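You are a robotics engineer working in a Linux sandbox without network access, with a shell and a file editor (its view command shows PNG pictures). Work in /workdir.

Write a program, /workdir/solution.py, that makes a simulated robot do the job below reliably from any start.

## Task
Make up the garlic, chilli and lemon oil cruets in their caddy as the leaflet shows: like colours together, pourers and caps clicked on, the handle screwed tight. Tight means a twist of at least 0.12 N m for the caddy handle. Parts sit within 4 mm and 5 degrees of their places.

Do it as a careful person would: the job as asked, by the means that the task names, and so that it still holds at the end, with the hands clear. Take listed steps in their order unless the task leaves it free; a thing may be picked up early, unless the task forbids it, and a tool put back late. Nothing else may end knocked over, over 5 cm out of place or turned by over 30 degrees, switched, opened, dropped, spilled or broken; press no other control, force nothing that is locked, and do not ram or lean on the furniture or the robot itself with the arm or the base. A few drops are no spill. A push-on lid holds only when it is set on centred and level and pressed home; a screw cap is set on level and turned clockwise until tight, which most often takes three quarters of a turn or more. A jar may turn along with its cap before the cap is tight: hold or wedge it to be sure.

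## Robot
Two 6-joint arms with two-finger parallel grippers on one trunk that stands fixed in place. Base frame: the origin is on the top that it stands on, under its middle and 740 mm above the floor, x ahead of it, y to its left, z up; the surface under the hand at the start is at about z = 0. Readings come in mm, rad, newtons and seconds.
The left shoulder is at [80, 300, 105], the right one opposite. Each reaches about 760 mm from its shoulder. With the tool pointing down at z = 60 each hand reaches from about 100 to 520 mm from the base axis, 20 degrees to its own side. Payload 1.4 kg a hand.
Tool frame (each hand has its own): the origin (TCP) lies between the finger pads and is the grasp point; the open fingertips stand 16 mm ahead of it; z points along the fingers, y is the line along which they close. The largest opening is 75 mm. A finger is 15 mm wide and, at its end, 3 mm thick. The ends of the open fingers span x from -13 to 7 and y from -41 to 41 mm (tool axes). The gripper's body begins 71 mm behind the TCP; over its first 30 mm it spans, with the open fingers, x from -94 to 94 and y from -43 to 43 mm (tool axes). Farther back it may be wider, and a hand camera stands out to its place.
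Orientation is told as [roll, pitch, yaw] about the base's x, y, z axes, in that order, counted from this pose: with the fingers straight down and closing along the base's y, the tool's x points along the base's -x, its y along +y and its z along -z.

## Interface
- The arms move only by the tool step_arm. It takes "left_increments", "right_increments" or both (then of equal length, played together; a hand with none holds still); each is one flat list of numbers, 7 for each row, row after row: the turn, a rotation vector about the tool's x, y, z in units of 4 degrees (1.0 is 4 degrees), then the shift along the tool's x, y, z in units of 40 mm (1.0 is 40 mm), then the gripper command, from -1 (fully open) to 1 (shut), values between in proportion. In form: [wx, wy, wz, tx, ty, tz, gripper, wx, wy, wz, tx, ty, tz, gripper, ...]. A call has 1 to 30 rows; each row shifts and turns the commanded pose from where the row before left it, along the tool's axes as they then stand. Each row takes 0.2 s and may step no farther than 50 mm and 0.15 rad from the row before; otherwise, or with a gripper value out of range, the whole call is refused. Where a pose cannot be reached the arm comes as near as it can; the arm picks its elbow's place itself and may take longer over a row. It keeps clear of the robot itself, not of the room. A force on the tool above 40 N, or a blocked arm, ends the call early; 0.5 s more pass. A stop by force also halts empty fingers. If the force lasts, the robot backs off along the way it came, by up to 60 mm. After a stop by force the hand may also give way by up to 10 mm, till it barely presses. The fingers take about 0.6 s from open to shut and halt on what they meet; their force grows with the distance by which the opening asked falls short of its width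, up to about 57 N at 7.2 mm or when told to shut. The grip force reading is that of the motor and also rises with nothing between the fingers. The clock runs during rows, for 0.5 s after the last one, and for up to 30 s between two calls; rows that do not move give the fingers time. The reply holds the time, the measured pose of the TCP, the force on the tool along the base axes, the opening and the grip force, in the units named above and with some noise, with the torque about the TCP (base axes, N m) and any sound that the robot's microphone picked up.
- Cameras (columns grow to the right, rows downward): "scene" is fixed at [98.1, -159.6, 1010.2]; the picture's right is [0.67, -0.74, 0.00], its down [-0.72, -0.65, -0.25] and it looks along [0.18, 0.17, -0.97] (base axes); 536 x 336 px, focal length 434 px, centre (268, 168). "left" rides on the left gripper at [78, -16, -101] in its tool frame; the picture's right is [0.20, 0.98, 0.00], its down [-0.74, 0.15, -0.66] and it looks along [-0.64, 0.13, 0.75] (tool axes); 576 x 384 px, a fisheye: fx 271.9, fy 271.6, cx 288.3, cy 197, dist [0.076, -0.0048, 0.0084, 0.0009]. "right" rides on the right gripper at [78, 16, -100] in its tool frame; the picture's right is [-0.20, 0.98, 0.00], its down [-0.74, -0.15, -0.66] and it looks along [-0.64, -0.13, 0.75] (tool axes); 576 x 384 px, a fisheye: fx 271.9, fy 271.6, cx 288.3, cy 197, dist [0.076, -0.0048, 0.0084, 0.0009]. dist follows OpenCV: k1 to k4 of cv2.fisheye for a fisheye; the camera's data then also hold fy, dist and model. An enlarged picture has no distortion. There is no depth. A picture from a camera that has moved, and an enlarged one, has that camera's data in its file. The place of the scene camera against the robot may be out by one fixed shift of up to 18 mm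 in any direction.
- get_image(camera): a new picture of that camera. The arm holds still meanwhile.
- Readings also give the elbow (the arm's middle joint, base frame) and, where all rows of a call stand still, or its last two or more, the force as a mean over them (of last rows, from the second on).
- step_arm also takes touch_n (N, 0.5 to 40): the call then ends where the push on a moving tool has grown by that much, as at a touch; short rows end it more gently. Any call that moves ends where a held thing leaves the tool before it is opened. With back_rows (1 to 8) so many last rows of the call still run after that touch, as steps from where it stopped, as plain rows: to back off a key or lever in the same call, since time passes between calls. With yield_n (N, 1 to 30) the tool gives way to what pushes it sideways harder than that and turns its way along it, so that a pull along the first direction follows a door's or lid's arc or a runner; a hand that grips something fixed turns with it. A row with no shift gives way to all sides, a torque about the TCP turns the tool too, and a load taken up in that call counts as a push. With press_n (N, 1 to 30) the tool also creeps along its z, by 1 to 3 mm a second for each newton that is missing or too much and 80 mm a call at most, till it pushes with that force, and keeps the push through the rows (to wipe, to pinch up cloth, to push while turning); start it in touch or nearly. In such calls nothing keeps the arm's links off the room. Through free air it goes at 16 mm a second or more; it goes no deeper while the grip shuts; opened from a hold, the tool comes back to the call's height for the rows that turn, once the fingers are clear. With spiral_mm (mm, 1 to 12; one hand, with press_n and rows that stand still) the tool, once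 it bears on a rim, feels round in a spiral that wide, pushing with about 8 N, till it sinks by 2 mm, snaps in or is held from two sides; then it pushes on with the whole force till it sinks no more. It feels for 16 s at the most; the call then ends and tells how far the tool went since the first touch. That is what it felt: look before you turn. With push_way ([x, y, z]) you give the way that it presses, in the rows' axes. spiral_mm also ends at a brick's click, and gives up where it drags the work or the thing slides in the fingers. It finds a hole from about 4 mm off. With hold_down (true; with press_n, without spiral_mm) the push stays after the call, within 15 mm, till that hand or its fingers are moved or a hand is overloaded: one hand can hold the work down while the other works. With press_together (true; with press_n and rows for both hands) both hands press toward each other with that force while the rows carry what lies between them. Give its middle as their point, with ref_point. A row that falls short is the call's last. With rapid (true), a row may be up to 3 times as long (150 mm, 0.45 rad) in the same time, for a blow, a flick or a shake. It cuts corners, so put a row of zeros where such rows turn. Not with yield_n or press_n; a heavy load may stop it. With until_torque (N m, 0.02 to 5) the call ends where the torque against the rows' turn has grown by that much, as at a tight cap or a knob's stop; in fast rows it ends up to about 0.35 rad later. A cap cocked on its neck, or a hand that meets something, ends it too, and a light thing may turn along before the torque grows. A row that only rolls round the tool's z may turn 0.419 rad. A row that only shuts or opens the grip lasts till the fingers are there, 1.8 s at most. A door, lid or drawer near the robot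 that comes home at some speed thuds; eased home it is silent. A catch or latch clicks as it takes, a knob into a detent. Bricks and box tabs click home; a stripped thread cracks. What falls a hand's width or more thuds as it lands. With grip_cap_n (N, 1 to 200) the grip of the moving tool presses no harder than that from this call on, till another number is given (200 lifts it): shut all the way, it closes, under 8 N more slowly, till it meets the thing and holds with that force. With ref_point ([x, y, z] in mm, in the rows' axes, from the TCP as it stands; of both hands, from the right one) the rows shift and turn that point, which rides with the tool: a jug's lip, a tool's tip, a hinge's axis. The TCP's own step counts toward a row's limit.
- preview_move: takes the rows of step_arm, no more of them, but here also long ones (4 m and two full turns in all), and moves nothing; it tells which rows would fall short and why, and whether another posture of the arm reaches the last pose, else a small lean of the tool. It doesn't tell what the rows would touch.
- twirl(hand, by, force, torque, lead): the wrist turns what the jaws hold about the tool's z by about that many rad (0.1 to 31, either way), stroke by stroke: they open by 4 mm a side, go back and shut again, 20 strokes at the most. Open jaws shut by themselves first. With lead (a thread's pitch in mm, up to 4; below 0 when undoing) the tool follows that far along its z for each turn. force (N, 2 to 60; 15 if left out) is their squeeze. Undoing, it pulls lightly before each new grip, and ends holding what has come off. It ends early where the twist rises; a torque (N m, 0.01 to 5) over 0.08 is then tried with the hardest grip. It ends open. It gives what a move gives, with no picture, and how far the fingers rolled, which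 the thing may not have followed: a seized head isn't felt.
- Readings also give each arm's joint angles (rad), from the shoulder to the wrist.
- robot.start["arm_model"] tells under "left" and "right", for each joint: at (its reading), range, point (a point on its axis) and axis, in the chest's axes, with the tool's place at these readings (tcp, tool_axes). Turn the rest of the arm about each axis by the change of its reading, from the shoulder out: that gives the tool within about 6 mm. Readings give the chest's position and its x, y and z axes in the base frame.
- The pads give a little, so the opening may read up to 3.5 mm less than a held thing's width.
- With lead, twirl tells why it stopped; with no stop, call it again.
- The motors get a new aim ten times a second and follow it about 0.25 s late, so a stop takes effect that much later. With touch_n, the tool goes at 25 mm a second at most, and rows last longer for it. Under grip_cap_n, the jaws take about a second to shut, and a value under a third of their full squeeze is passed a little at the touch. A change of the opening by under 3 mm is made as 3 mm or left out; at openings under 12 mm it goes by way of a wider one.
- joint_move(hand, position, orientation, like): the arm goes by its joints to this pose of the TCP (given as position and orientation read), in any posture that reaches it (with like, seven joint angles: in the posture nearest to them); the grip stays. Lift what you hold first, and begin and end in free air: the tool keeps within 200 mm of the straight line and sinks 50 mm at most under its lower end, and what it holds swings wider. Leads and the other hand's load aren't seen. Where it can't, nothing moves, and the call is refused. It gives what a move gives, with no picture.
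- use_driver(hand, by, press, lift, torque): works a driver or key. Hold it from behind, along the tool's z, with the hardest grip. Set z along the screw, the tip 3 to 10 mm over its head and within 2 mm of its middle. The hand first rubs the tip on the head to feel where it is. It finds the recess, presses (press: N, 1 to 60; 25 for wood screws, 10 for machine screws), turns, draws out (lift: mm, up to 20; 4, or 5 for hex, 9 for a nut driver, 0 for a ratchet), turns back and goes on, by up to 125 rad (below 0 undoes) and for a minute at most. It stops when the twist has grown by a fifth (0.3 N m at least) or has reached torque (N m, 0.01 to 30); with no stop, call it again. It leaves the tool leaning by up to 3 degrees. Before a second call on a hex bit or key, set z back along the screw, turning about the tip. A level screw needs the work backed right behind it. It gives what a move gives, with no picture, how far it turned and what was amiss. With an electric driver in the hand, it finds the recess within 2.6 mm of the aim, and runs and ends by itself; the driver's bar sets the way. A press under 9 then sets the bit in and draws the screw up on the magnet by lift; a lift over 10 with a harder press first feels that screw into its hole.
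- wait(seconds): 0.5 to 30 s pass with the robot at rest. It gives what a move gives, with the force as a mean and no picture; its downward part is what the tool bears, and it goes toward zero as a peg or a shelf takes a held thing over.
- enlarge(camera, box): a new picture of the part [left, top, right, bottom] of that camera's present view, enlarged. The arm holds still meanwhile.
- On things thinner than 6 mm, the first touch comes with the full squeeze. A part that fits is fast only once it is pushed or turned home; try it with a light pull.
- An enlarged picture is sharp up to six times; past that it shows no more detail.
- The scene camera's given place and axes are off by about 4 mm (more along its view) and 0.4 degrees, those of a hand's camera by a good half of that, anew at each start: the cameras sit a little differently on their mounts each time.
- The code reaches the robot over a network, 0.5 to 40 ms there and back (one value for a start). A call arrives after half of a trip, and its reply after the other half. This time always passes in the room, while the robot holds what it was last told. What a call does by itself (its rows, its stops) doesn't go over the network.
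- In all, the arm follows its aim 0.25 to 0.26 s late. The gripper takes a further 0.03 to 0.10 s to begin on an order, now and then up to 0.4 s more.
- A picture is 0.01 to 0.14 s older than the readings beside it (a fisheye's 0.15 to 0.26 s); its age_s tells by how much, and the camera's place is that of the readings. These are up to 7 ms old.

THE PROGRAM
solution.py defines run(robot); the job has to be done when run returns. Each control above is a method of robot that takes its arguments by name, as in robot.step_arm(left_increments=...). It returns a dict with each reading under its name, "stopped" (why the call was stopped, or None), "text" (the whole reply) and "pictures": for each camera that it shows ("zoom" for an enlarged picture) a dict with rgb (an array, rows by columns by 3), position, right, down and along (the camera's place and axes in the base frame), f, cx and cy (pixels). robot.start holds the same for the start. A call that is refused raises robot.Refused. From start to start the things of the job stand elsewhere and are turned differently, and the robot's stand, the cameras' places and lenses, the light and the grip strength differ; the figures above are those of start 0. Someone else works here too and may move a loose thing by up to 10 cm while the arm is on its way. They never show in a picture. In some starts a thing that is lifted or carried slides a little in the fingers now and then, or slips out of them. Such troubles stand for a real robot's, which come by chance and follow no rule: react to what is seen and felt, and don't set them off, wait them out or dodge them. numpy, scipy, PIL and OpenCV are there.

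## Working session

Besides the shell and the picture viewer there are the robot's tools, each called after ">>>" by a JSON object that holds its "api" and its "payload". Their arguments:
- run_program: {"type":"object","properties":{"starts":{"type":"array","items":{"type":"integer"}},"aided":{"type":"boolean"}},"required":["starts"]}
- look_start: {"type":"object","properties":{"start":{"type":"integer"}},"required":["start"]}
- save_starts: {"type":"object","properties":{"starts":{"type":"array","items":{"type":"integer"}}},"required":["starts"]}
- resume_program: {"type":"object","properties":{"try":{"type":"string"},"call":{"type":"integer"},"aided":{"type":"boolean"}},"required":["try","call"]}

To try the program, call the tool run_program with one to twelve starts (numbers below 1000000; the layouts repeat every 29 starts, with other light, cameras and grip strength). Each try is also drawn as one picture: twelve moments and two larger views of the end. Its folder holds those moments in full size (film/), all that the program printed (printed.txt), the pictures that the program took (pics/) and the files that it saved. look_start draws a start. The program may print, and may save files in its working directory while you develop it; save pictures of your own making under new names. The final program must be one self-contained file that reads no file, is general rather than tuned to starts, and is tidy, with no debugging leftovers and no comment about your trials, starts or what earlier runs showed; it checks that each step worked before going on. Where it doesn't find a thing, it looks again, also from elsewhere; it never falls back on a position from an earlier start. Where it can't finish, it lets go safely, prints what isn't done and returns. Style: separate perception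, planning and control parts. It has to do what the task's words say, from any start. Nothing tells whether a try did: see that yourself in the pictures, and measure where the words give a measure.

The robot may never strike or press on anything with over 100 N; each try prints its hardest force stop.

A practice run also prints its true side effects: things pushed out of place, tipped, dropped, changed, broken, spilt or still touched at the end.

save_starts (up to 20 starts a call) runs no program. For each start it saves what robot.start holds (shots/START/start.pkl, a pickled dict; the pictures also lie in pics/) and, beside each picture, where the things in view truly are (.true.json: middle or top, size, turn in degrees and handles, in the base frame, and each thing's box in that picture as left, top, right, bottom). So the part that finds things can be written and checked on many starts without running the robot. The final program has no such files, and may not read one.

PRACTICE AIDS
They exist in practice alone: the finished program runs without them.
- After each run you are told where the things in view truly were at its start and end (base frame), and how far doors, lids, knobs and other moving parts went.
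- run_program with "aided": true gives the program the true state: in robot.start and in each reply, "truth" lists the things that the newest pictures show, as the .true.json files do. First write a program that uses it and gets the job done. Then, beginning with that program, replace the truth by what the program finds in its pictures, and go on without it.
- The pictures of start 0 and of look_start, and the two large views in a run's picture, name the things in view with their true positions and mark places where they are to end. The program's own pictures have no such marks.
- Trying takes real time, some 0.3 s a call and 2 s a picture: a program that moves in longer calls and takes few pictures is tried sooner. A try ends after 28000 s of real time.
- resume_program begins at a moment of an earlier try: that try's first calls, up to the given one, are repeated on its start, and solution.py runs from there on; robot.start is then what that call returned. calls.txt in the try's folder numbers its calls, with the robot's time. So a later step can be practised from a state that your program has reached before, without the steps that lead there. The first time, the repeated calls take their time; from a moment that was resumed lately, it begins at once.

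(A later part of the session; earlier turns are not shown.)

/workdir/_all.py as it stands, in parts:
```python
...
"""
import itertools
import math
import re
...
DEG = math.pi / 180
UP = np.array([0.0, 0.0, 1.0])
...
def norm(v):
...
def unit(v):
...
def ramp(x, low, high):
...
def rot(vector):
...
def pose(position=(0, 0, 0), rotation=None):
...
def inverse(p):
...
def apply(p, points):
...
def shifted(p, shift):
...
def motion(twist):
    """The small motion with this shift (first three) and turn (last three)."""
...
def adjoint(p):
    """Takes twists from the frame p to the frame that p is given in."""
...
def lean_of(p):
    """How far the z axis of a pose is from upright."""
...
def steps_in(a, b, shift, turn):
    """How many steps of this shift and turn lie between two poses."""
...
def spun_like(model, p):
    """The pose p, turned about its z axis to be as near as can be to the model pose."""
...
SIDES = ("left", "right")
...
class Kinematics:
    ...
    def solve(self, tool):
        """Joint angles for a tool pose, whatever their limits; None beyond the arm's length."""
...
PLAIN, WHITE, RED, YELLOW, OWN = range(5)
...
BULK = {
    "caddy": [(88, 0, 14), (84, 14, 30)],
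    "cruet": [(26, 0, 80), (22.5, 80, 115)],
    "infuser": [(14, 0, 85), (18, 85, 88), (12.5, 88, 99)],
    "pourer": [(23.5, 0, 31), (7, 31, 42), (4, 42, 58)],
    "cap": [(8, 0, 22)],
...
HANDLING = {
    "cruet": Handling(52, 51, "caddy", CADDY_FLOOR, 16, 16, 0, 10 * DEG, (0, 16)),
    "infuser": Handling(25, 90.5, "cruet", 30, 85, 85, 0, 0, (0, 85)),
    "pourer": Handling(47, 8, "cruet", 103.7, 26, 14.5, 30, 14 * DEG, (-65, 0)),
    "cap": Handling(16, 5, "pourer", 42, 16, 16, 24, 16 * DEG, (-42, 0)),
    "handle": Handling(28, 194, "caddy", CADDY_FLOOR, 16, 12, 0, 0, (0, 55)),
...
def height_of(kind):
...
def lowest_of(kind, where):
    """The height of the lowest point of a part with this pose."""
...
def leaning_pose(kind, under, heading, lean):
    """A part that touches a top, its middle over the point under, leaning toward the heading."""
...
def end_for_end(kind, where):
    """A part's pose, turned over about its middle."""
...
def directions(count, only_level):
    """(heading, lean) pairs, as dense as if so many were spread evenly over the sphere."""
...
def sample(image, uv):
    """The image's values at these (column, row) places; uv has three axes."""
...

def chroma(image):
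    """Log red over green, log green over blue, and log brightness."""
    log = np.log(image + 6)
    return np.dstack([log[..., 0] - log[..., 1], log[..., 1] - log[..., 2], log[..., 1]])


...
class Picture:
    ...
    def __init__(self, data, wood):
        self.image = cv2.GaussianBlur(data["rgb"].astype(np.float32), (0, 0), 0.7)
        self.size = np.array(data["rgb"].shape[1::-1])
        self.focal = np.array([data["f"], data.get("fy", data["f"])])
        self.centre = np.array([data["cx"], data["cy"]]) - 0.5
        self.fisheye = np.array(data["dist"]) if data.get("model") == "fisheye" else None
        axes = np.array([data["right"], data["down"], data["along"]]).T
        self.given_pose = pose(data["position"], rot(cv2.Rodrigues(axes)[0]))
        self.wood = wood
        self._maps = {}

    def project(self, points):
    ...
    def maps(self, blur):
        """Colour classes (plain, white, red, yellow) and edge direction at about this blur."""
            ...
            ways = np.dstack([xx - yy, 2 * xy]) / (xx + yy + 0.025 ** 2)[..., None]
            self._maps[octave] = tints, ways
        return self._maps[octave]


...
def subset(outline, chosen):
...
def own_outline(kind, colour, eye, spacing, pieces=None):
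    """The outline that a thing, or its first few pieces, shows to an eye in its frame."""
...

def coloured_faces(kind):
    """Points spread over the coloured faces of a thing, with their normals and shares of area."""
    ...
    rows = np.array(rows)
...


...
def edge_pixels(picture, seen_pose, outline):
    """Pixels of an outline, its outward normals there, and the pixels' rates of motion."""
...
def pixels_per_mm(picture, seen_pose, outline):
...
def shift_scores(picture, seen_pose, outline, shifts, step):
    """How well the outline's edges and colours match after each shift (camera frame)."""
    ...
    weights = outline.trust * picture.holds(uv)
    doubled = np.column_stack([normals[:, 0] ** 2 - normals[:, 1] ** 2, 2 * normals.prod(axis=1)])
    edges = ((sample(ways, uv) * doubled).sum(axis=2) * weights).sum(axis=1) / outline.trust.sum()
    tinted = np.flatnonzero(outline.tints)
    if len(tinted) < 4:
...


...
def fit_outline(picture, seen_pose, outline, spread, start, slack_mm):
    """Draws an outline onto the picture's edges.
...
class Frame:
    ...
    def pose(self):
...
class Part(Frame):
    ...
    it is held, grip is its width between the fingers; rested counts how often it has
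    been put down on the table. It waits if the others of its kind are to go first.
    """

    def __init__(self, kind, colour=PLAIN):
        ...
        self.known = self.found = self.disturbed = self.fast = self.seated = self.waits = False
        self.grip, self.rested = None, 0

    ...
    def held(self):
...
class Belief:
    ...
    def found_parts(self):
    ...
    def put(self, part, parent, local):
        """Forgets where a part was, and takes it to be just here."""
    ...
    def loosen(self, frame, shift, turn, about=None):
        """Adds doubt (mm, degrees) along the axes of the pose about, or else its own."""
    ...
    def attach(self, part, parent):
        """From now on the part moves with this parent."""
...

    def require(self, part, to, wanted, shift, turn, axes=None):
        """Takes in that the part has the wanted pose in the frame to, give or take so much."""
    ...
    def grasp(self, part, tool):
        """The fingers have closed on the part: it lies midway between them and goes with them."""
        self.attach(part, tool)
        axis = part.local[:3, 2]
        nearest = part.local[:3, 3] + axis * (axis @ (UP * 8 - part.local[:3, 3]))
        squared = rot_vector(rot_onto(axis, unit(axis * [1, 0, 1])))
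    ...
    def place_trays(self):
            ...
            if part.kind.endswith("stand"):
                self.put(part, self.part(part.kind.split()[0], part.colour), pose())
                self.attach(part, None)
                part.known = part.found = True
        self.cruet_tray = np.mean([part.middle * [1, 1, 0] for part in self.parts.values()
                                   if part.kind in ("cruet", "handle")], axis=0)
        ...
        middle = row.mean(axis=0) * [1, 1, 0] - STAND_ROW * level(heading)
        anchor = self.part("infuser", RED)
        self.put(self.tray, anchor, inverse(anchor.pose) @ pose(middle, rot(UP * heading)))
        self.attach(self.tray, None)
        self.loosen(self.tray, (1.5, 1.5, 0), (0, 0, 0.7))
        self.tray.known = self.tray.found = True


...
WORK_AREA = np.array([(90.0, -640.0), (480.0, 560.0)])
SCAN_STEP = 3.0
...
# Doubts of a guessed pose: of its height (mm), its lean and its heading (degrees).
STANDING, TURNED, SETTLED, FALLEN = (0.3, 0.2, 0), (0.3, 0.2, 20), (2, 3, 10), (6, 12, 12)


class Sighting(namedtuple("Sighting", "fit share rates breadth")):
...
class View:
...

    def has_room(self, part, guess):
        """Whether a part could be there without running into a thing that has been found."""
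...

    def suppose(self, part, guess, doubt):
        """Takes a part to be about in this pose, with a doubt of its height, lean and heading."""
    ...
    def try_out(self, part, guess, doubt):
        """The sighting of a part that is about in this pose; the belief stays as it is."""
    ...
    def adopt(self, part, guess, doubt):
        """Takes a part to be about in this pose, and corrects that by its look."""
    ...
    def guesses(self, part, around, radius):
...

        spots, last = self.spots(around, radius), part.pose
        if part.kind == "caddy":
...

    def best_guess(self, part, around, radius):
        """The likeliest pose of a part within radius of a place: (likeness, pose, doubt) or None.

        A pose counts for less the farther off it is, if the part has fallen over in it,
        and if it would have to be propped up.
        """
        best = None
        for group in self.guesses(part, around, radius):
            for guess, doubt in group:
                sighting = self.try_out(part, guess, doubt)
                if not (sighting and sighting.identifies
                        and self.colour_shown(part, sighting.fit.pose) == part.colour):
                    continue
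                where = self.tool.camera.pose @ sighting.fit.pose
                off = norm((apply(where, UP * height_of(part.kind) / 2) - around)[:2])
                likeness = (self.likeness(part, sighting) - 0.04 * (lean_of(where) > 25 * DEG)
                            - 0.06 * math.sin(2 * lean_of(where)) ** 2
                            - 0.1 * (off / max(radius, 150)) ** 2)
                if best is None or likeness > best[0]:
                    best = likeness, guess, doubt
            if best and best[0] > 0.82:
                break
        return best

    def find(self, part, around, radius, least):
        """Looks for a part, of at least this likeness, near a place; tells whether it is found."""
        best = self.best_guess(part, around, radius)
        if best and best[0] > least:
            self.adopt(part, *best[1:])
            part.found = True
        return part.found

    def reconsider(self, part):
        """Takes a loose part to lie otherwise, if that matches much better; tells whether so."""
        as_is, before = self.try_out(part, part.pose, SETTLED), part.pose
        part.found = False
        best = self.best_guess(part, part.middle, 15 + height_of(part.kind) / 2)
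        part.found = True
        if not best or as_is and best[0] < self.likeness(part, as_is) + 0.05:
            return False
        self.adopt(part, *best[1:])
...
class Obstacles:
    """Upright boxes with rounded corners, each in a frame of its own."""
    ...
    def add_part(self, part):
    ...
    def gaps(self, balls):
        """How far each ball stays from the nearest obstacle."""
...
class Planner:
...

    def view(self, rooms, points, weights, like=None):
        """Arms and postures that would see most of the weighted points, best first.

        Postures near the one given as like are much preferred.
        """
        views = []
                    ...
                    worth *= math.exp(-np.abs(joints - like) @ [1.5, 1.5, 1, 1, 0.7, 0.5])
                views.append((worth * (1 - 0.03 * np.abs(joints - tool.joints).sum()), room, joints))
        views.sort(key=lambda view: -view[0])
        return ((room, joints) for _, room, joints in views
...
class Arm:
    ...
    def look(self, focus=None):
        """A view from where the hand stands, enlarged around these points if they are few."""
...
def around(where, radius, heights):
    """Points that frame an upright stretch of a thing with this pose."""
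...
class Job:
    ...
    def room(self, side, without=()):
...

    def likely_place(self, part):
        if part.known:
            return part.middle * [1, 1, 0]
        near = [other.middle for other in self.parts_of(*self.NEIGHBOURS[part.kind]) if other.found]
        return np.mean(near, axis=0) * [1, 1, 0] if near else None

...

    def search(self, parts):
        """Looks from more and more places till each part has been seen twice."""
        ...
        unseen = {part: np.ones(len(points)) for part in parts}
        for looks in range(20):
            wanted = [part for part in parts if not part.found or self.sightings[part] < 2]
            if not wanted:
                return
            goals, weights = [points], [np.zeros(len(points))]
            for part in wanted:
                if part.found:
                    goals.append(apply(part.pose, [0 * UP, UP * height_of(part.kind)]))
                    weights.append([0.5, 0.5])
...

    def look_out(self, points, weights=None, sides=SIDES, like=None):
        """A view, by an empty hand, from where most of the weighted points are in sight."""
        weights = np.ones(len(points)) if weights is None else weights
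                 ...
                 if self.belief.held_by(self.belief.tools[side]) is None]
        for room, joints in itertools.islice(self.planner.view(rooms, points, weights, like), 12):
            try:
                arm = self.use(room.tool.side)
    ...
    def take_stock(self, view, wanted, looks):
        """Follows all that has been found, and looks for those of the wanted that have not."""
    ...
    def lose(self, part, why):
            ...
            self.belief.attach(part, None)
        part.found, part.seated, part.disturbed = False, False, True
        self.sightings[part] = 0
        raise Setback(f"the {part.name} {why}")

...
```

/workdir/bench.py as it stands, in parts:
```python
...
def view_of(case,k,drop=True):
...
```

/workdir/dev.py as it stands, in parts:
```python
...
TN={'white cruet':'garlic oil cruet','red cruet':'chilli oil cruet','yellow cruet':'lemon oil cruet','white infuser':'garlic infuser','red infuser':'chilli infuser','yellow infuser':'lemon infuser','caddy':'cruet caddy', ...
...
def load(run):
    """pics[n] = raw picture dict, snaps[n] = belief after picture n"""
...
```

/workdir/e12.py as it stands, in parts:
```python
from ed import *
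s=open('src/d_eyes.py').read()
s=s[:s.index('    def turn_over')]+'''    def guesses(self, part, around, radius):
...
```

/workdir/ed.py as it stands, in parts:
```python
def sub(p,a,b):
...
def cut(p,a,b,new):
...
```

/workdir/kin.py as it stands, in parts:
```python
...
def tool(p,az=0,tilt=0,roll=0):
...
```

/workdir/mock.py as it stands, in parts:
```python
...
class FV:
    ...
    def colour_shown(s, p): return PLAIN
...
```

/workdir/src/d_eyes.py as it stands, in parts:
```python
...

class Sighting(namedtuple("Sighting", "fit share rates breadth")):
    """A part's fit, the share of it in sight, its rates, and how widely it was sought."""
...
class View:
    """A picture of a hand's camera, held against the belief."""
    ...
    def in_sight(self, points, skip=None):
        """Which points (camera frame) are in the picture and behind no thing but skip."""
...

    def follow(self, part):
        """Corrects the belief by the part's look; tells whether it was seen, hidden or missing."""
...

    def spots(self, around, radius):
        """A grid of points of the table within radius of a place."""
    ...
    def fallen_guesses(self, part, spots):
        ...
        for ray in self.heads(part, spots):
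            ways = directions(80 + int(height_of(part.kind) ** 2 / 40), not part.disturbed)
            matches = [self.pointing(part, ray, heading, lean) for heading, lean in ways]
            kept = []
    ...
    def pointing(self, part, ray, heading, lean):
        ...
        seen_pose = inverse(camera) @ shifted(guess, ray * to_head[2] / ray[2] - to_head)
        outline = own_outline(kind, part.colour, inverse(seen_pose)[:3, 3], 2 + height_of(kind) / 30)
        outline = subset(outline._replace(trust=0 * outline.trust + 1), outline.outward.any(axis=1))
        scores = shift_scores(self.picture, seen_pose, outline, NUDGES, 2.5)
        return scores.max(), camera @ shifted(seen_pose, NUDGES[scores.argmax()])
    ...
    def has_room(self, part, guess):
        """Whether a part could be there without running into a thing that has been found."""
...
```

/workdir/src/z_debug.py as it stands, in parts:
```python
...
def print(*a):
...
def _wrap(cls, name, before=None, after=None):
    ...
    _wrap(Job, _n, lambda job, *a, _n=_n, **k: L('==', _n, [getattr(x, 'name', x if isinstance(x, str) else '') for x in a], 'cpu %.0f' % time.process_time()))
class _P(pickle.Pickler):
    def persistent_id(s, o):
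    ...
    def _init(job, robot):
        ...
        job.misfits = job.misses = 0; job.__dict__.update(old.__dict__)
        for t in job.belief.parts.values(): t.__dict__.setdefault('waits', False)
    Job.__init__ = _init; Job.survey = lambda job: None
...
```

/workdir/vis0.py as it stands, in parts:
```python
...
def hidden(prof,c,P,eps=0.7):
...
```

View /workdir/m.png

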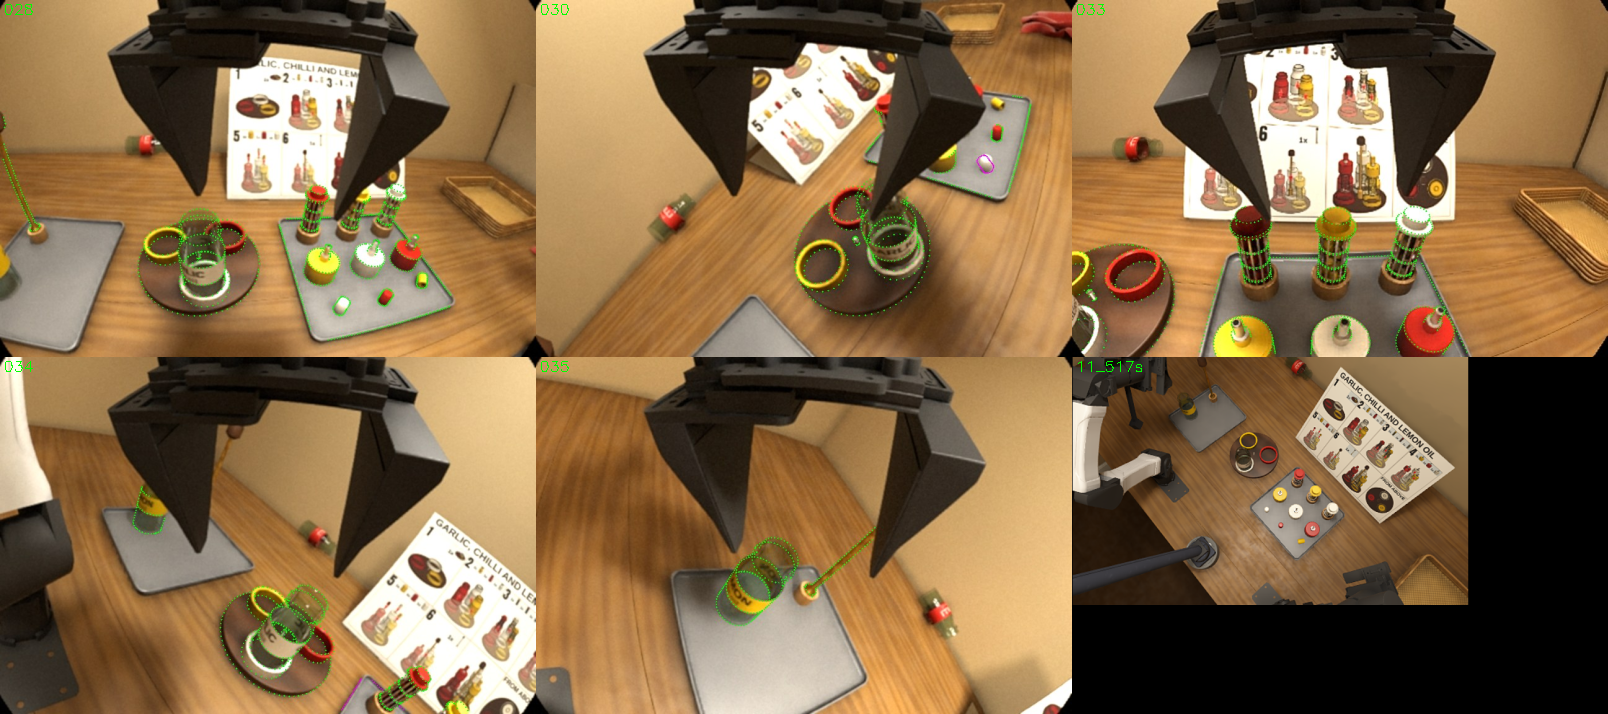

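```bash
cd /workdir && cat ed.py && python3 - <<'E'
from ed import *
sub('a',"import itertools\n","import copy\nimport itertools\n")
sub('b',"""        self.wood = wood
        self._maps = {}
""","""        self.wood = wood
        self._maps, self._explained = {}, None
""")
sub('b',"""            self._maps[octave] = tints, ways
        return self._maps[octave]
""","""            if self._explained is not None:
                ways *= 1 - 0.85 * ramp((unit(ways) * self._explained).sum(axis=2), 0.3, 0.8)[..., None]
            self._maps[octave] = tints, ways
        return self._maps[octave]

    def explain(self, uv, normals, width):
        \"\"\"From now on, edges that run near these pixels and along with them count for little.\"\"\"
        if self._explained is None:
            self._explained = np.zeros((*self.size[::-1], 2), np.float32)
        for pixel, way in zip(np.round(uv).astype(int).tolist(), doubled(normals).tolist()):
            cv2.circle(self._explained, pixel, round(width), way, -1)
        self.forget_maps()

    def forget_maps(self):
        self._maps.clear()
""")
sub('b',"""def chroma(image):""","""def doubled(normals):
    \"\"\"Directions in a picture at twice their angle, so that opposite ones are the same.\"\"\"
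    return np.column_stack([normals[:, 0] ** 2 - normals[:, 1] ** 2, 2 * normals.prod(axis=1)])


def chroma(image):""")
sub('b',"""    doubled = np.column_stack([normals[:, 0] ** 2 - normals[:, 1] ** 2, 2 * normals.prod(axis=1)])
    edges = ((sample(ways, uv) * doubled).sum(axis=2) * weights).sum(axis=1) / outline.trust.sum()
""","""    edges = np.einsum("nmk,mk,nm->n", sample(ways, uv), doubled(normals), weights)
    edges /= outline.trust.sum()
""")
sub('b',"""def coloured_faces(kind):""","""def silhouette(kind, colour, eye, spacing):
    \"\"\"The outline of a thing without its creases, all of it counting alike.\"\"\"
    outline = own_outline(kind, colour, eye, spacing)
    return subset(outline._replace(trust=0 * outline.trust + 1), outline.outward.any(axis=1))


def coloured_faces(kind):""")
sub('d',"""        outline = own_outline(kind, part.colour, inverse(seen_pose)[:3, 3], 2 + height_of(kind) / 30)
        outline = subset(outline._replace(trust=0 * outline.trust + 1), outline.outward.any(axis=1))
""","""        outline = silhouette(kind, part.colour, inverse(seen_pose)[:3, 3], 2 + height_of(kind) / 30)
""")
sub('d',"""            ways = directions(80 + int(height_of(part.kind) ** 2 / 40), not part.disturbed)
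""","""            ways = directions(ways_to_try(part.kind), not part.disturbed)
""")
sub('d',"""class Sighting(""","""def ways_to_try(kind):
    \"\"\"The longer a part is, the more directions it takes to cover all that it may point in.\"\"\"
    return 80 + int(height_of(kind) ** 2 / 40)


class Sighting(""")
open('src/d_eyes.py','a').write('''

class Pool:
    """Views of the place where a part was lost, which are weighed together.

    Between them they tell its pose by its edges, however it is propped up, and even
    where its colour is hidden or tinged by the light.
    """

    STEP, REACH, MARGIN = 4.0, 80, 32
    RISES = np.arange(0, 41, 5.0)

    def __init__(self, part, place):
        self.part, self.views, self.counted = part, [], 0
        self.rests = [leaning_pose(part.kind, place, heading, lean)
                      for heading, lean in directions(ways_to_try(part.kind), False)]
        self.shifts = self.grid(self.REACH) + self.RISES[:, None, None, None] * UP
        self.votes = np.zeros((len(self.rests), *self.shifts.shape[:3]), np.float32)

    def grid(self, reach):
        x, y = np.meshgrid(*[np.arange(-reach, reach + 1, self.STEP)] * 2)
        return np.dstack([x, y, 0 * x])

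    def add(self, view):
        """Keeps a view, with the belief as it stands but for the part."""
        belief = copy.deepcopy(view.belief)
        belief.part(self.part.kind, self.part.colour).found = False
        self.views.append(View(belief, belief.tools[view.tool.side], view.picture))

    def level_scores(self, view, rest, shifts):
        """How well the part matches in the pose rest, after each of a grid of level shifts."""
        to_camera, kind = inverse(view.tool.camera.pose), self.part.kind
        colour = self.part.colour if self.part.colour > WHITE else PLAIN
        scores, quarters = np.zeros(shifts.shape[:2], np.float32), (shifts > 0) @ [1, 2, 0]
        for chosen in (quarters == quarter for quarter in range(4)):
            middle = shifts[chosen].mean(axis=0)
            seen_pose = to_camera @ shifted(rest, middle)
            outline = silhouette(kind, colour, inverse(seen_pose)[:3, 3], 2 + height_of(kind) / 25)
            outline = subset(outline, slice(None, None, 1 + len(outline.points) // 50))
            scores[chosen] = shift_scores(view.picture, seen_pose, outline,
                                          (shifts[chosen] - middle) @ to_camera[:3, :3].T, 3)
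        return scores

    def count(self, view):
        """Adds a view's votes; a pose gets those of the one at half rise that is in line with it."""
        camera, wide = view.tool.camera.pose, self.grid(self.REACH + self.MARGIN)
        view.explain_found_parts()
        shown = {}
        for rest, votes in zip(self.rests, self.votes):
            halfway = shifted(rest, UP * self.RISES.mean())
            origin = apply(halfway, UP * height_of(self.part.kind) / 2)
            middles = origin + self.shifts - UP * self.RISES.mean()
            rays = middles - camera[:3, 3]
            in_line = middles + rays * (origin[2] - middles[..., 2:]) / rays[..., 2:]
            cells = (in_line - origin - wide[0, 0])[..., :2].reshape(len(votes), -1, 2) / self.STEP
            scores = sample(self.level_scores(view, halfway, wide), cells).reshape(votes.shape)
            height = round(origin[2] / 15)
            if height not in shown:
                shown[height] = view.in_sight(apply(inverse(camera), middles.reshape(-1, 3)))
            votes += (scores - 0.1) * shown[height].reshape(votes.shape)
        view.picture.forget_maps()

    def guesses(self, count):
        """The poses with the most votes that differ from each other and leave room for the part."""
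        for view in self.views[self.counted:]:
            self.count(view)
        self.counted = len(self.views)
        votes, axis = self.votes.ravel(), [0 * UP, UP * height_of(self.part.kind)]
        best = np.argpartition(-votes, 4000)[:4000]
        guesses, ends = [], np.full((1, 2, 3), math.inf)
        for index in best[np.argsort(-votes[best])]:
            way, *cell = np.unravel_index(index, self.votes.shape)
            guess = shifted(self.rests[way], self.shifts[tuple(cell)])
            apart = np.linalg.norm(ends - apply(guess, axis), axis=2).max(axis=1).min()
            if len(guesses) < count and apart > 12 and self.views[-1].has_room(self.part, guess):
                guesses.append(guess)
                ends = np.concatenate([ends, [apply(guess, axis)]])
        return guesses

    def fit(self, where):
        """The pose near this one that suits all views best, and each one's sighting of it."""
        carry, sightings = adjoint(pose(UP * height_of(self.part.kind) / 2)), []
        for shift, turn, slack in ((3, 5, 6), (1.5, 2, 4), (0.8, 1, 2.5), (0.5, 0.6, 1.8)):
            spread = carry @ np.diag(np.repeat([shift, turn * DEG], 3) ** 2) @ carry.T
            sightings = [view.fit_at(self.part, where, spread, slack) for view in self.views]
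            sightings = [sighting for sighting in sightings if sighting]
            information = np.linalg.inv(spread) + sum(each.fit.information for each in sightings)
            pull = sum((each.fit.pull for each in sightings), np.zeros(6))
            where = where @ motion(np.linalg.solve(information, pull))
        return where, sightings
''')
sub('d',"""    def follow(self, part):""","""    def fit_at(self, part, where, spread, slack):
        \"\"\"The sighting of a part that is in this pose, give or take a spread; None if hidden.\"\"\"
        seen_pose = inverse(self.tool.camera.pose) @ where
        outline, share = self.outline(part, seen_pose)
        if share < 0.3 or len(outline.points) < 14:
            return None
        fit = fit_outline(self.picture, seen_pose, outline, spread, seen_pose, slack)
        return Sighting(fit, share, None, 0.0)

    def follow(self, part):""")
sub('d',"""    def spots(self, around, radius):""","""    def explain_found_parts(self):
        \"\"\"Keeps the edges of what has been found from being taken for those of something else.\"\"\"
        for part in self.belief.found_parts():
            seen_pose = inverse(self.tool.camera.pose) @ part.pose
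            outline, _ = self.outline(part, seen_pose)
            if len(outline.points):
                uv, normals, _ = edge_pixels(self.picture, seen_pose, outline)
                self.picture.explain(uv, normals,
                                     3.3 * pixels_per_mm(self.picture, seen_pose, outline))

    def spots(self, around, radius):""")
E
cat > t66.py <<'E'
from bench import *
cv2.setNumThreads(1)
def dist(a,b,kind):
    e=[0*UP,UP*height_of(kind)]; return np.linalg.norm(apply(a,e)-apply(b,e),axis=1).max()
if __name__=='__main__':
  cases=pickle.load(open(sys.argv[2] if len(sys.argv)>2 else '/tmp/slips2.pkl','rb'))
  for i in map(int,sys.argv[1].split()):
    c=cases[i]; kind=c['name'].split()[-1]; around=apply(c['last'],UP*height_of(kind)/2)*[1,1,0]; pool=None; res=[]
    for k in range(min(5,len(c['views']))):
        v,p=view_of(c,k); pool=pool or Pool(p,around); pool.add(v)
        if k<2: continue
        t0=time.time(); gs=pool.guesses(12); t1=time.time(); out=[]
        for j,g in enumerate(gs):
            w,ss=pool.fit(g); W=sum(s.share for s in ss)+1e-9
            out.append(dict(j=j,d=dist(w,c['ref'],kind),m=sum(s.share*s.fit.matched for s in ss)/W,W=W,t=sum(s.share*min(1,s.fit.tinted) for s in ss)/W,room=v.has_room(p,w),low=lowest_of(kind,w),flip=dist(end_for_end(kind,w),c['ref'],kind)<22,ms=[(s.share,s.fit.matched,s.fit.tinted) for s in ss],w=w))
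        res.append((k,out)); f=lambda o:'-' if o is None else '#%d d%.0f m%.2f W%.1f t%.1f%s%s'%(o['j'],o['d'],o['m'],o['W'],o['t'],'' if o['room'] else ' X',' flip' if o['flip'] else '')
        key=lambda o:(o['m']-0.45)*o['W']
        print(i,c['run'][4:],c['name'],k+1,'TRUE',f(max((o for o in out if o['d']<9),key=key,default=None)),'| FALSE',f(max((o for o in out if o['d']>=9),key=key,default=None)),'%.0fs %.0fs'%(t1-t0,time.time()-t1),flush=True)
    pickle.dump(res,open(f'/tmp/pool_{i}.pkl','wb'))
E
(OMP_NUM_THREADS=1 python3 t66.py "14 20 0 4" > m_a.log 2>&1 & OMP_NUM_THREADS=1 python3 t66.py "15 2 3 9" > m_b.log 2>&1; wait); cat m_a.log m_b.log
```

```text
def sub(p,a,b):
    p='/workdir/src/'+[f for f in __import__('os').listdir('/workdir/src') if f.startswith(p+'_')][0]
    s=open(p).read(); assert s.count(a)==1,(p,s.count(a),a); open(p,'w').write(s.replace(a,b))
def cut(p,a,b,new):
    p='/workdir/src/'+[f for f in __import__('os').listdir('/workdir/src') if f.startswith(p+'_')][0]
    s=open(p).read(); i=s.index(a); j=s.index(b,i+1) if b else len(s); open(p,'w').write(s[:i]+new+s[j:])
14 start16 white cruet 3 TRUE #2 d3 m0.76 W2.9 t0.7 | FALSE #6 d10 m0.52 W2.9 t0.7 45s 3s
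14 start16 white cruet 4 TRUE #0 d3 m0.76 W3.9 t0.8 | FALSE #6 d102 m0.39 W3.9 t0.6 X 14s 3s
14 start16 white cruet 5 TRUE #0 d3 m0.74 W4.9 t0.8 | FALSE #10 d121 m0.68 W4.9 t0.9 flip 15s 4s
20 start18 red infuser 3 TRUE #1 d3 m0.54 W2.8 t0.2 | FALSE #9 d19 m0.53 W2.8 t0.2 37s 2s
20 start18 red infuser 4 TRUE #0 d4 m0.55 W3.7 t0.4 | FALSE #4 d41 m0.48 W3.7 t0.3 13s 2s
20 start18 red infuser 5 TRUE #0 d4 m0.55 W3.7 t0.4 | FALSE #4 d41 m0.48 W3.7 t0.3 12s 3s
0 start22 yellow infuser 3 TRUE - | FALSE #6 d15 m0.55 W2.5 t0.6 40s 2s
0 start22 yellow infuser 4 TRUE #8 d8 m0.65 W2.9 t0.8 | FALSE #6 d14 m0.50 W3.5 t0.6 14s 2s
0 start22 yellow infuser 5 TRUE #6 d4 m0.66 W3.7 t0.8 | FALSE #9 d12 m0.61 W4.0 t0.9 13s 2s
4 start6 red cruet 3 TRUE - | FALSE #11 d239 m0.29 W2.0 t0.0 51s 2s
4 start6 red cruet 4 TRUE - | FALSE #5 d243 m0.29 W2.5 t0.0 17s 2s
4 start6 red cruet 5 TRUE - | FALSE #2 d243 m0.26 W2.9 t0.0 18s 3s
15 start17 white cruet 3 TRUE - | FALSE #0 d54 m0.51 W3.0 t0.1 44s 2s
15 start17 white cruet 4 TRUE - | FALSE #1 d109 m0.50 W4.0 t0.1 14s 2s
15 start17 white cruet 5 TRUE #4 d3 m0.80 W5.0 t0.1 | FALSE #7 d120 m0.72 W5.0 t0.1 flip 15s 3s
2 start3 red cruet 3 TRUE #1 d1 m0.67 W2.8 t0.4 | FALSE #3 d120 m0.58 W2.9 t0.5 flip 50s 2s
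2 start3 red cruet 4 TRUE #4 d0 m0.71 W3.8 t0.5 | FALSE #11 d120 m0.62 W3.9 t0.6 flip 19s 2s
3 start3 white infuser 3 TRUE - | FALSE #0 d98 m0.50 W3.0 t0.8 36s 2s
3 start3 white infuser 4 TRUE - | FALSE #10 d96 m0.48 W3.8 t0.7 11s 3s
3 start3 white infuser 5 TRUE - | FALSE #4 d113 m0.50 W4.9 t0.6 flip 12s 3s
9 start141 white cruet 3 TRUE - | FALSE #4 d124 m0.38 W2.6 t0.1 45s 2s
9 start141 white cruet 4 TRUE - | FALSE #0 d120 m0.35 W2.7 t0.1 16s 3s
9 start141 white cruet 5 TRUE - | FALSE #6 d171 m0.35 W4.1 t0.3 15s 3s
```

```bash
cd /workdir && cat > t67.py <<'E'
from bench import *
from t66 import dist
cv2.setNumThreads(1)
cases=pickle.load(open('/tmp/slips2.pkl','rb'))
for i in map(int,sys.argv[1].split()):
    c=cases[i]; kind=c['name'].split()[-1]; around=apply(c['last'],UP*height_of(kind)/2)*[1,1,0]; pool=None
    for k in range(min(5,len(c['views']))):
        v,p=view_of(c,k); pool=pool or Pool(p,around); pool.add(v)
        if k<2: continue
        gs=pool.guesses(60); ds=np.array([dist(g,c['ref'],kind) for g in gs])
        def ev(g):
            w,ss=pool.fit(g); W=sum(s.share for s in ss)+1e-9; return 'd%.0f m%.2f'%(dist(w,c['ref'],kind),sum(s.share*s.fit.matched for s in ss)/W)
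        print(i,c['name'],k+1,len(gs),'ref',ev(c['ref']),v.has_room(p,c['ref']),[(int(j),round(ds[j]),ev(gs[j])) for j in np.argsort(ds)[:4]],flush=True)
E
(OMP_NUM_THREADS=1 python3 t67.py "3 0" > m_a.log 2>&1 & OMP_NUM_THREADS=1 python3 t67.py "15 7" > m_b.log 2>&1; wait); cat m_a.log m_b.log
```

```text
3 white infuser 3 60 ref d1 m0.74 True [(51, 51, 'd51 m0.45'), (36, 60, 'd60 m0.46'), (3, 94, 'd95 m0.47'), (29, 96, 'd97 m0.40')]
3 white infuser 4 60 ref d1 m0.73 True [(48, 7, 'd1 m0.73'), (24, 10, 'd12 m0.54'), (34, 51, 'd51 m0.47'), (53, 60, 'd62 m0.43')]
3 white infuser 5 60 ref d1 m0.74 True [(52, 7, 'd1 m0.75'), (16, 10, 'd11 m0.53'), (36, 21, 'd22 m0.45'), (34, 39, 'd41 m0.42')]
0 yellow infuser 3 41 ref d3 m0.69 True [(6, 18, 'd15 m0.55'), (17, 29, 'd28 m0.54'), (10, 59, 'd60 m0.44'), (24, 59, 'd59 m0.38')]
0 yellow infuser 4 24 ref d3 m0.66 True [(12, 11, 'd5 m0.62'), (8, 14, 'd8 m0.65'), (6, 18, 'd14 m0.50'), (17, 20, 'd13 m0.53')]
0 yellow infuser 5 60 ref d3 m0.67 True [(21, 10, 'd4 m0.70'), (6, 11, 'd4 m0.66'), (9, 13, 'd12 m0.61'), (40, 16, 'd13 m0.61')]
15 white cruet 3 60 ref d3 m0.82 True [(30, 29, 'd30 m0.53'), (33, 34, 'd39 m0.49'), (53, 37, 'd38 m0.44'), (17, 37, 'd38 m0.43')]
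15 white cruet 4 60 ref d3 m0.81 True [(59, 8, 'd3 m0.81'), (20, 10, 'd3 m0.81'), (52, 12, 'd3 m0.81'), (56, 12, 'd3 m0.81')]
15 white cruet 5 60 ref d3 m0.80 True [(32, 8, 'd3 m0.80'), (4, 10, 'd3 m0.80'), (55, 11, 'd3 m0.80'), (48, 16, 'd10 m0.53')]
7 yellow infuser 3 60 ref d1 m0.74 True [(5, 12, 'd3 m0.71'), (54, 12, 'd10 m0.42'), (56, 13, 'd8 m0.59'), (7, 13, 'd9 m0.66')]
7 yellow infuser 4 48 ref d1 m0.71 True [(4, 8, 'd4 m0.68'), (3, 12, 'd3 m0.68'), (28, 13, 'd9 m0.57'), (37, 14, 'd8 m0.62')]
7 yellow infuser 5 39 ref d1 m0.69 True [(0, 9, 'd4 m0.56'), (22, 13, 'd8 m0.55'), (7, 13, 'd10 m0.56'), (2, 13, 'd11 m0.53')]
```

```bash
cd /workdir && python3 - <<'E'
from ed import *
cut('d',"    def guesses(self, count):",None,'''    def guesses(self, count):
        """For the ways of pointing with the most votes, the best place that has room."""
        for view in self.views[self.counted:]:
            self.count(view)
        self.counted, matches = len(self.views), []
        for rest, votes in zip(self.rests, self.votes.reshape(len(self.rests), -1)):
            cells = np.argsort(-votes)[:200]
            shifts = self.shifts.reshape(-1, 3)[cells]
            first = self.views[-1].has_room(self.part, rest, shifts).argmax()
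            matches.append((votes[cells[first]], shifted(rest, shifts[first])))
        return [guess for _, guess in sorted(matches, key=lambda match: -match[0])[:count]]

    def fit(self, where):
        """The pose near this one that suits all views best: (evidence, pose)."""
        carry, sightings = adjoint(pose(UP * height_of(self.part.kind) / 2)), []
        for shift, turn, slack in ((3, 5, 7), (2, 3, 5), (1, 1.5, 3), (0.5, 0.6, 1.8)):
            spread = carry @ np.diag(np.repeat([shift, turn * DEG], 3) ** 2) @ carry.T
            sightings = [view.fit_at(self.part, where, spread, slack) for view in self.views]
            sightings = [sighting for sighting in sightings if sighting]
            information = np.linalg.inv(spread) + sum(each.fit.information for each in sightings)
            pull = sum((each.fit.pull for each in sightings), np.zeros(6))
            where = where @ motion(np.linalg.solve(information, pull))
        if lowest_of(self.part.kind, where) < -5 or not self.views[-1].has_room(self.part, where):
            return 0.0, where
        weight = sum(each.share for each in sightings)
        return sum(each.share * each.fit.matched for each in sightings) / max(weight, 2.7), where

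    def best_fit(self):
        """The best of many fits, and of those that slide it along or turn it end for end."""
        fits = [self.fit(guess) for guess in self.guesses(50)]
        for _ in range(2):
            where = max(fits, key=lambda fit: fit[0])[1]
            fits += [self.fit(each @ pose(UP * along)) for along in (-18, -9, 0, 9, 18)
                     for each in (where, end_for_end(self.part.kind, where))]
        self.fits = fits
        return max(fits, key=lambda fit: fit[0])
''')
cut('d',"    def has_room(self, part, guess):","    def suppose(",'''    def has_room(self, part, guess, shifts=np.zeros((1, 3))):
        """Whether a part could be there, after each shift, without running into a found thing."""
        things = Obstacles()
        things.add(pose(), 55, 0, 1000)
        for other in self.belief.found_parts():
            if other.kind in ("caddy", *HANDLING):
                things.add_part(other)
        core = np.array([(*apply(guess, UP * z), 0.3 * radius)
                         for radius, foot, top in BULK[part.kind]
                         for z in np.linspace(foot, top, 5)[1:-1]])
        balls = core + np.column_stack([shifts, np.zeros(len(shifts))])[:, None]
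        return things.gaps(balls.reshape(-1, 4)).reshape(len(shifts), -1).min(axis=1) > 0

''')
E
cat > t66.py <<'E'
from bench import *
cv2.setNumThreads(1)
def dist(a,b,kind):
    e=[0*UP,UP*height_of(kind)]; return np.linalg.norm(apply(a,e)-apply(b,e),axis=1).max()
if __name__=='__main__':
  cases=pickle.load(open(sys.argv[2] if len(sys.argv)>2 else '/tmp/slips2.pkl','rb'))
  for i in map(int,sys.argv[1].split()):
    c=cases[i]; kind=c['name'].split()[-1]; around=apply(c['last'],UP*height_of(kind)/2)*[1,1,0]; pool=None; line=[]; t0=time.time()
    for k in range(min(5,len(c['views']))):
        v,p=view_of(c,k); pool=pool or Pool(p,around); pool.add(v)
        if k<2: continue
        m,w=pool.best_fit(); far=max([f[0] for f in pool.fits if norm(apply(f[1],UP*height_of(kind)/2)-apply(c['ref'],UP*height_of(kind)/2))>25],default=0)
        line.append('m%.2f d%.0f (far %.2f)'%(m,dist(w,c['ref'],kind),far))
    print(i,c['run'][4:],c['name'],' | '.join(line),'%.0fs'%(time.time()-t0),flush=True)
E
(OMP_NUM_THREADS=1 python3 t66.py "14 20 0 8" > m_a.log 2>&1 & OMP_NUM_THREADS=1 python3 t66.py "15 3 7 10" > m_b.log 2>&1; wait); cat m_a.log m_b.log
```

```text
14 start16 white cruet m0.76 d3 (far 0.43) | m0.76 d3 (far 0.42) | m0.75 d3 (far 0.42) 137s
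20 start18 red infuser m0.55 d5 (far 0.46) | m0.56 d3 (far 0.40) | m0.56 d3 (far 0.40) 107s
0 start22 yellow infuser m0.49 d28 (far 0.41) | m0.65 d8 (far 0.49) | m0.72 d4 (far 0.48) 105s
8 start6 white pourer m0.50 d1 (far 0.45) | m0.82 d1 (far 0.46) | m0.83 d1 (far 0.41) 54s
15 start17 white cruet m0.82 d3 (far 0.51) | m0.81 d3 (far 0.51) | m0.80 d3 (far 0.47) 125s
3 start3 white infuser m0.69 d1 (far 0.52) | m0.73 d1 (far 0.49) | m0.75 d1 (far 0.51) 110s
7 start6 yellow infuser m0.74 d2 (far 0.44) | m0.71 d2 (far 0.41) | m0.70 d1 (far 0.41) 115s
10 start205 yellow infuser m0.75 d1 (far 0.42) 52s
```

```bash
cd /workdir && python3 - <<'E'
from ed import *
sub('d',"""        self.fits = fits
        return max(fits, key=lambda fit: fit[0])
""","""        return max(fits, key=lambda fit: fit[0])

    def find(self):
        \"\"\"The part's pose, if the views so far make it sure enough; else None.\"\"\"
        if len(self.views) < 3:
            return None
        evidence, where = self.best_fit()
        shown = {view.colour_shown(self.part, inverse(view.tool.camera.pose) @ where)
                 for view in self.views}
        if evidence > 0.71 - 0.02 * len(self.views) and shown <= {PLAIN, WHITE, self.part.colour}:
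            return where
        return None
""")
# belief
sub('c',"""    been put down on the table. It waits if the others of its kind are to go first.
""","""    been put down on the table, and lost_at lists where it has been lost since it was
    last held. It waits if the others of its kind are to go first.
""")
sub('c',"self.grip, self.rested = None, 0","self.grip, self.rested, self.lost_at = None, 0, []")
sub('c',"""        self.attach(part, tool)
        axis =""","""        self.attach(part, tool)
        part.lost_at.clear()
        axis =""")
sub('c',"""    def require(self, part""","""    def put_beside(self, part, where, anchor):
        \"\"\"Takes a part to have this pose, as surely as the anchor has its own.\"\"\"
        self.put(part, anchor, inverse(anchor.pose) @ where)
        self.attach(part, None)
        part.known = part.found = True

    def require(self, part""")
sub('c',"""                self.put(part, self.part(part.kind.split()[0], part.colour), pose())
                self.attach(part, None)
                part.known = part.found = True
""","""                standing = self.part(part.kind.split()[0], part.colour)
                self.put_beside(part, standing.pose, standing)
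""")
sub('c',"""        anchor = self.part("infuser", RED)
        self.put(self.tray, anchor, inverse(anchor.pose) @ pose(middle, rot(UP * heading)))
        self.attach(self.tray, None)
        self.loosen(self.tray, (1.5, 1.5, 0), (0, 0, 0.7))
        self.tray.known = self.tray.found = True
""","""        self.put_beside(self.tray, pose(middle, rot(UP * heading)), self.part("infuser", RED))
        self.loosen(self.tray, (1.5, 1.5, 0), (0, 0, 0.7))
""")
# planner
sub('e','''    def view(self, rooms, points, weights, like=None):
        """Arms and postures that would see most of the weighted points, best first.

        Postures near the one given as like are much preferred.
        """''','''    def view(self, rooms, points, weights, like=None, taken=()):
        """Arms and postures that would see most of the weighted points, best first.

        Postures near the one given as like are much preferred, and so are those that
        put the camera away from the places that are taken.
        """''')
sub('e',"""                views.append((worth * (1 - 0.03 * np.abs(joints - tool.joints).sum()), room, joints))
""","""                eye = apply(tool_pose, tool.camera.local[:3, 3])
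                worth *= min((ramp(norm(eye - other), -20, 200) for other in taken), default=1)
                worth *= 1 - 0.03 * np.abs(joints - tool.joints).sum()
                views.append((worth, room, joints))
""")
# job
sub('g',"""    def likely_place(self, part):
        if part.known:
""","""    def likely_place(self, part):
        if part.lost_at:
            return part.lost_at[-1]
        if part.known:
""")
sub('g',"""        for looks in range(20):
            wanted = [part for part in parts if not part.found or self.sightings[part] < 2]
            if not wanted:
""","""        for looks in range(20):
            if looks in (3, 10):
                for part in filter(self.is_wanted, parts):
                    if part.lost_at and part.kind in HANDLING:
                        self.study(part, part.lost_at[0 if looks == 3 else -1])
            wanted = list(filter(self.is_wanted, parts))
            if not wanted:
""")
sub('g',"""    def search(self, parts):""","""    def is_wanted(self, part):
        return not part.found or self.sightings[part] < 2

    def search(self, parts):""")
sub('g',"""    def look_out(self, points, weights=None, sides=SIDES, like=None):
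""","""    def study(self, part, place):
        \"\"\"Looks closely, from all round, for a part that lies awkwardly near a place.\"\"\"
        pool, taken, focus = Pool(part, place), [], around(pose(place), 105, (0, 60))
        for _ in range(6):
            view = self.look_out(np.vstack([focus, *[place + UP * 20] * 8]), taken=taken)
            self.take_stock(view, [part], 0)
            if not self.is_wanted(part):
                return
            taken.append(view.tool.camera.pose[:3, 3])
            pool.add(self.arms[view.tool.side].look(focus))
            where = pool.find()
            if where is not None:
                self.belief.put_beside(part, where, self.belief.caddy)
                self.belief.loosen(part, 1.5, 1.5, pose(part.middle))
                self.sightings[part] = 2
                return

    def look_out(self, points, weights=None, sides=SIDES, like=None, taken=()):
""")
sub('g',"""        for room, joints in itertools.islice(self.planner.view(rooms, points, weights, like), 12):
""","""        postures = self.planner.view(rooms, points, weights, like, taken)
        for room, joints in itertools.islice(postures, 12):
""")
sub('g',"""        part.found, part.seated, part.disturbed = False, False, True
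""","""        part.found, part.seated, part.disturbed = False, False, True
        part.lost_at.append(part.middle * [1, 1, 0])
""")
# reconsider
cut('d',"    def best_guess(","class Pool:",'''    def best_guess(self, part, around, radius):
        """The likeliest pose of a part within radius of a place, or None.

        A pose counts for less the farther off it is, if the part has fallen over in it,
        and if it would have to be propped up.
        """
        best = None
        for group in self.guesses(part, around, radius):
            for guess, doubt in group:
                sighting = self.try_out(part, guess, doubt)
                if not (sighting and sighting.identifies
                        and self.colour_shown(part, sighting.fit.pose) == part.colour):
                    continue
                where = self.tool.camera.pose @ sighting.fit.pose
                off = norm((apply(where, UP * height_of(part.kind) / 2) - around)[:2])
                likeness = (self.likeness(part, sighting) - 0.04 * (lean_of(where) > 25 * DEG)
                            - 0.06 * math.sin(2 * lean_of(where)) ** 2
                            - 0.1 * (off / max(radius, 150)) ** 2)
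                if best is None or likeness > best.likeness:
                    best = Guess(likeness, sighting.merit, guess, doubt)
            if best and best.likeness > 0.82:
                break
        return best

    def find(self, part, around, radius, least):
        """Looks for a part, of at least this likeness, near a place; tells whether it is found."""
        best = self.best_guess(part, around, radius)
        if best and best.likeness > least:
            self.adopt(part, best.pose, best.doubt)
            part.found = True
        return part.found

    def reconsider(self, part):
        """Takes a loose part to lie otherwise, if that matches much better; tells whether so."""
        as_is, before = self.try_out(part, part.pose, SETTLED), part.pose
        part.found = False
        best = self.best_guess(part, part.middle, 15 + height_of(part.kind) / 2)
        part.found = True
        if not best or as_is and (best.likeness < self.likeness(part, as_is) + 0.05
                                  or part.kind != "cap" and best.merit < as_is.merit):
            return False
        self.adopt(part, best.pose, best.doubt)
        return steps_in(before, spun_like(before, part.pose), 6, 15 * DEG) > 1


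''')
sub('d',"""FALLEN = (0.3, 0.2, 0), (0.3, 0.2, 20), (2, 3, 10), (6, 12, 12)
""","""FALLEN = (0.3, 0.2, 0), (0.3, 0.2, 20), (2, 3, 10), (6, 12, 12)
Guess = namedtuple("Guess", "likeness merit pose doubt")
""")
sub('d',"""    def spots(self, around, radius):
        \"\"\"A grid of points of the table within radius of a place.\"\"\"
        low = np.maximum(around[:2] - radius, WORK_AREA[0] - 60)
        high = np.minimum(around[:2] + radius, WORK_AREA[1] + [0, 60])
        x, y = np.meshgrid(*(np.arange(a, b, SCAN_STEP) for a, b in zip(low, high)))
        spots = np.column_stack([x.ravel(), y.ravel(), np.zeros(x.size)])
        return spots[np.hypot(*(spots - around)[:, :2].T) < radius]
""","""    def spots(self, around, radius, rolled):
        \"\"\"Points of the table within radius of a place; a part may roll on past the leaflet.\"\"\"
        low = np.maximum(around[:2] - radius, WORK_AREA[0] - 60)
        high = np.minimum(around[:2] + radius, WORK_AREA[1] + [160 * rolled, 60])
        x, y = np.meshgrid(*(np.arange(a, b, SCAN_STEP) for a, b in zip(low, high)))
        spots = np.column_stack([x.ravel(), y.ravel(), np.zeros(x.size)])
        leaflet = (x > WORK_AREA[1, 0]) & (y < self.belief.tray.middle[1] + 200)
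        return spots[(np.hypot(*(spots - around)[:, :2].T) < radius) & ~leaflet.ravel()]
""")
sub('d',"self.spots(around, radius), part.pose","self.spots(around, radius, part.disturbed), part.pose")
sub('z',"for t in job.belief.parts.values(): t.__dict__.setdefault('waits', False)","""for t in job.belief.parts.values(): t.__dict__.setdefault('waits', False); t.__dict__.setdefault('lost_at', [t.middle * [1, 1, 0]] * (t.disturbed and not t.found))""")
sub('z',"class _P(pickle","""_wrap(Pool, 'best_fit', after=lambda r, pool: L('    POOL', pool.part.name, len(pool.views), 'm%.2f' % r[0], apply(r[1], UP * height_of(pool.part.kind) / 2).round(), 'lean %.0f' % (lean_of(r[1]) / DEG), 'cpu %.0f' % time.process_time(), (lambda t: t and (t['centre'], t['tilt']))(_N['truth'].get(TN[pool.part.name]))))
class _P(pickle""")
E
grep -n "best_guess\|spots(" mock.py t5[0-9].py | head; sed -n 1,60p mock.py | cut -c1-220
```

```text
"""Offline dry run: true belief, fake arms and eyes. usage: mock.py 'seeds' p_drop p_move"""
from dev import *
import traceback, dev
from t2 import fake
W = {}
def note(*a): W['log'].append(' '.join(str(x) for x in a))
def true_pose(p): return W['moved'].get(p, p.pose)
def send(self, changes, still=1, opening=None, **o):
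    tool, rng, job = self.tool, W['rng'], W['job']; at = tool.reading; W['calls'] += 1
    if opening is not None: self.asked = float(np.clip(opening, 0, MAX_OPENING))
    held = self.belief.held_by(tool)
    if W.get('caught') and held and held.kind == 'handle' and len(changes) < 5 and opening is None: return None
    room = Room(self.belief, self.side, [W['part']] if W.get('part') else []) if len(changes) else None
    worst = 99
    for i, c in enumerate(changes):
        if steps_in(pose(), c, 50, .15) > 1: raise Setback('REFUSED row too long')
        q = tool.kinematics.solve(at @ c); low, high = tool.kinematics.limits.T
        if q is None or min((q - low).min(), (high - q).min()) < -.5 * DEG:
            note('  LIMIT', W['part'].name, '/'.join(f.name for f in traceback.extract_stack()[-7:-2] if f.name != 'g'), None if q is None else np.degrees(np.minimum(q - low, high - q)).round()); break
        at = at @ c
        if i % 2 or i == len(changes) - 1:
            tq = q + tool.error_terms(q) @ tool.errors
            b, tool.barred = tool.barred, []
            worst = min(worst, room.gap(tq, tool.opening, len(changes) > 6 and W['stage'] == 'travel')); tool.barred = b
    if worst < -1 and W['part'].kind != 'caddy': note('  HIT %.0f' % worst, '/'.join(f.name for f in traceback.extract_stack()[-7:-2] if f.name != 'g'), W['part'].name, self.side)
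    if len(changes):
        n = shifted(at, rng.normal(size=3) * [.3, .3, .7])
        if tool.kinematics.solve(n) is not None: at = n
    tool.set_reading(tool.kinematics.chain(tool.kinematics.solve(at))[0])
    p = W.get('closing') or held
    tool.opening = max(self.asked, p.grip - 1.5) if p is not None and p not in W['moved'] else self.asked
    if held and held not in W['moved'] and len(changes) > 3 and not held.fast and rng.random() < W['drop']:
        throw(held, 'DROP', rng.random() < (.8 if held.kind == 'cruet' else .25) and held.kind not in ('handle', 'infuser'), 90); tool.opening = self.asked
    return None
def throw(p, why, upright, reach):
    B, rng = W['job'].belief, W['rng']; things = W['job'].planner.clutter(p); things.add(pose(), 55, 0, 1000)
    for _ in range(300):
        spot = p.middle * [1, 1, 0] + rng.uniform(0 if why == 'DROP' else 30, reach) * level(rng.uniform(0, 7))
        spot[2] = B.floor_heights(spot[None])[0]
        if why == 'MOVE' and abs(spot[2] - lowest_of(p.kind, p.pose)) > 2: continue
        w = pose(spot) if upright else lying_pose(p.kind, spot, rng.uniform(0, 7))
        t = things
        if spot[2] > 0:
            t = Obstacles(); [t.add_part(o) for o in B.found_parts() if o is not p]
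            if 100 < norm((spot - B.cruet_tray)[:2]) < 160: continue
        if t.gaps(part_balls(p.kind, w)).min() > (1 if why == 'DROP' else 12):
            W['moved'][p] = w; note(' ', why, p.name, spot.round(), 'up' if upright else 'lying %.0f' % (heading_of(w[:3, 2]) / DEG)); return
Arm.send = send
def press(self, point, most):
    if most > 10 and W['rng'].random() > .04: self.clicks += 1
Arm.press = press
_swing = Arm.swing
def swing(self, axis, angle, push=0., **o):
    W['stage'] = 'swing'; r = _swing(self, axis, angle, 0, **o); W['stage'] = ''
    if push: W['caught'] = W['rng'].random() > .1
    return r
Arm.swing = swing
Arm.twist = lambda self, count=1: .5 * (W['job'].screwed > 8 * math.pi)
class FV:
    def __init__(s, arm): s.tool, s.belief = arm.tool, arm.belief
```

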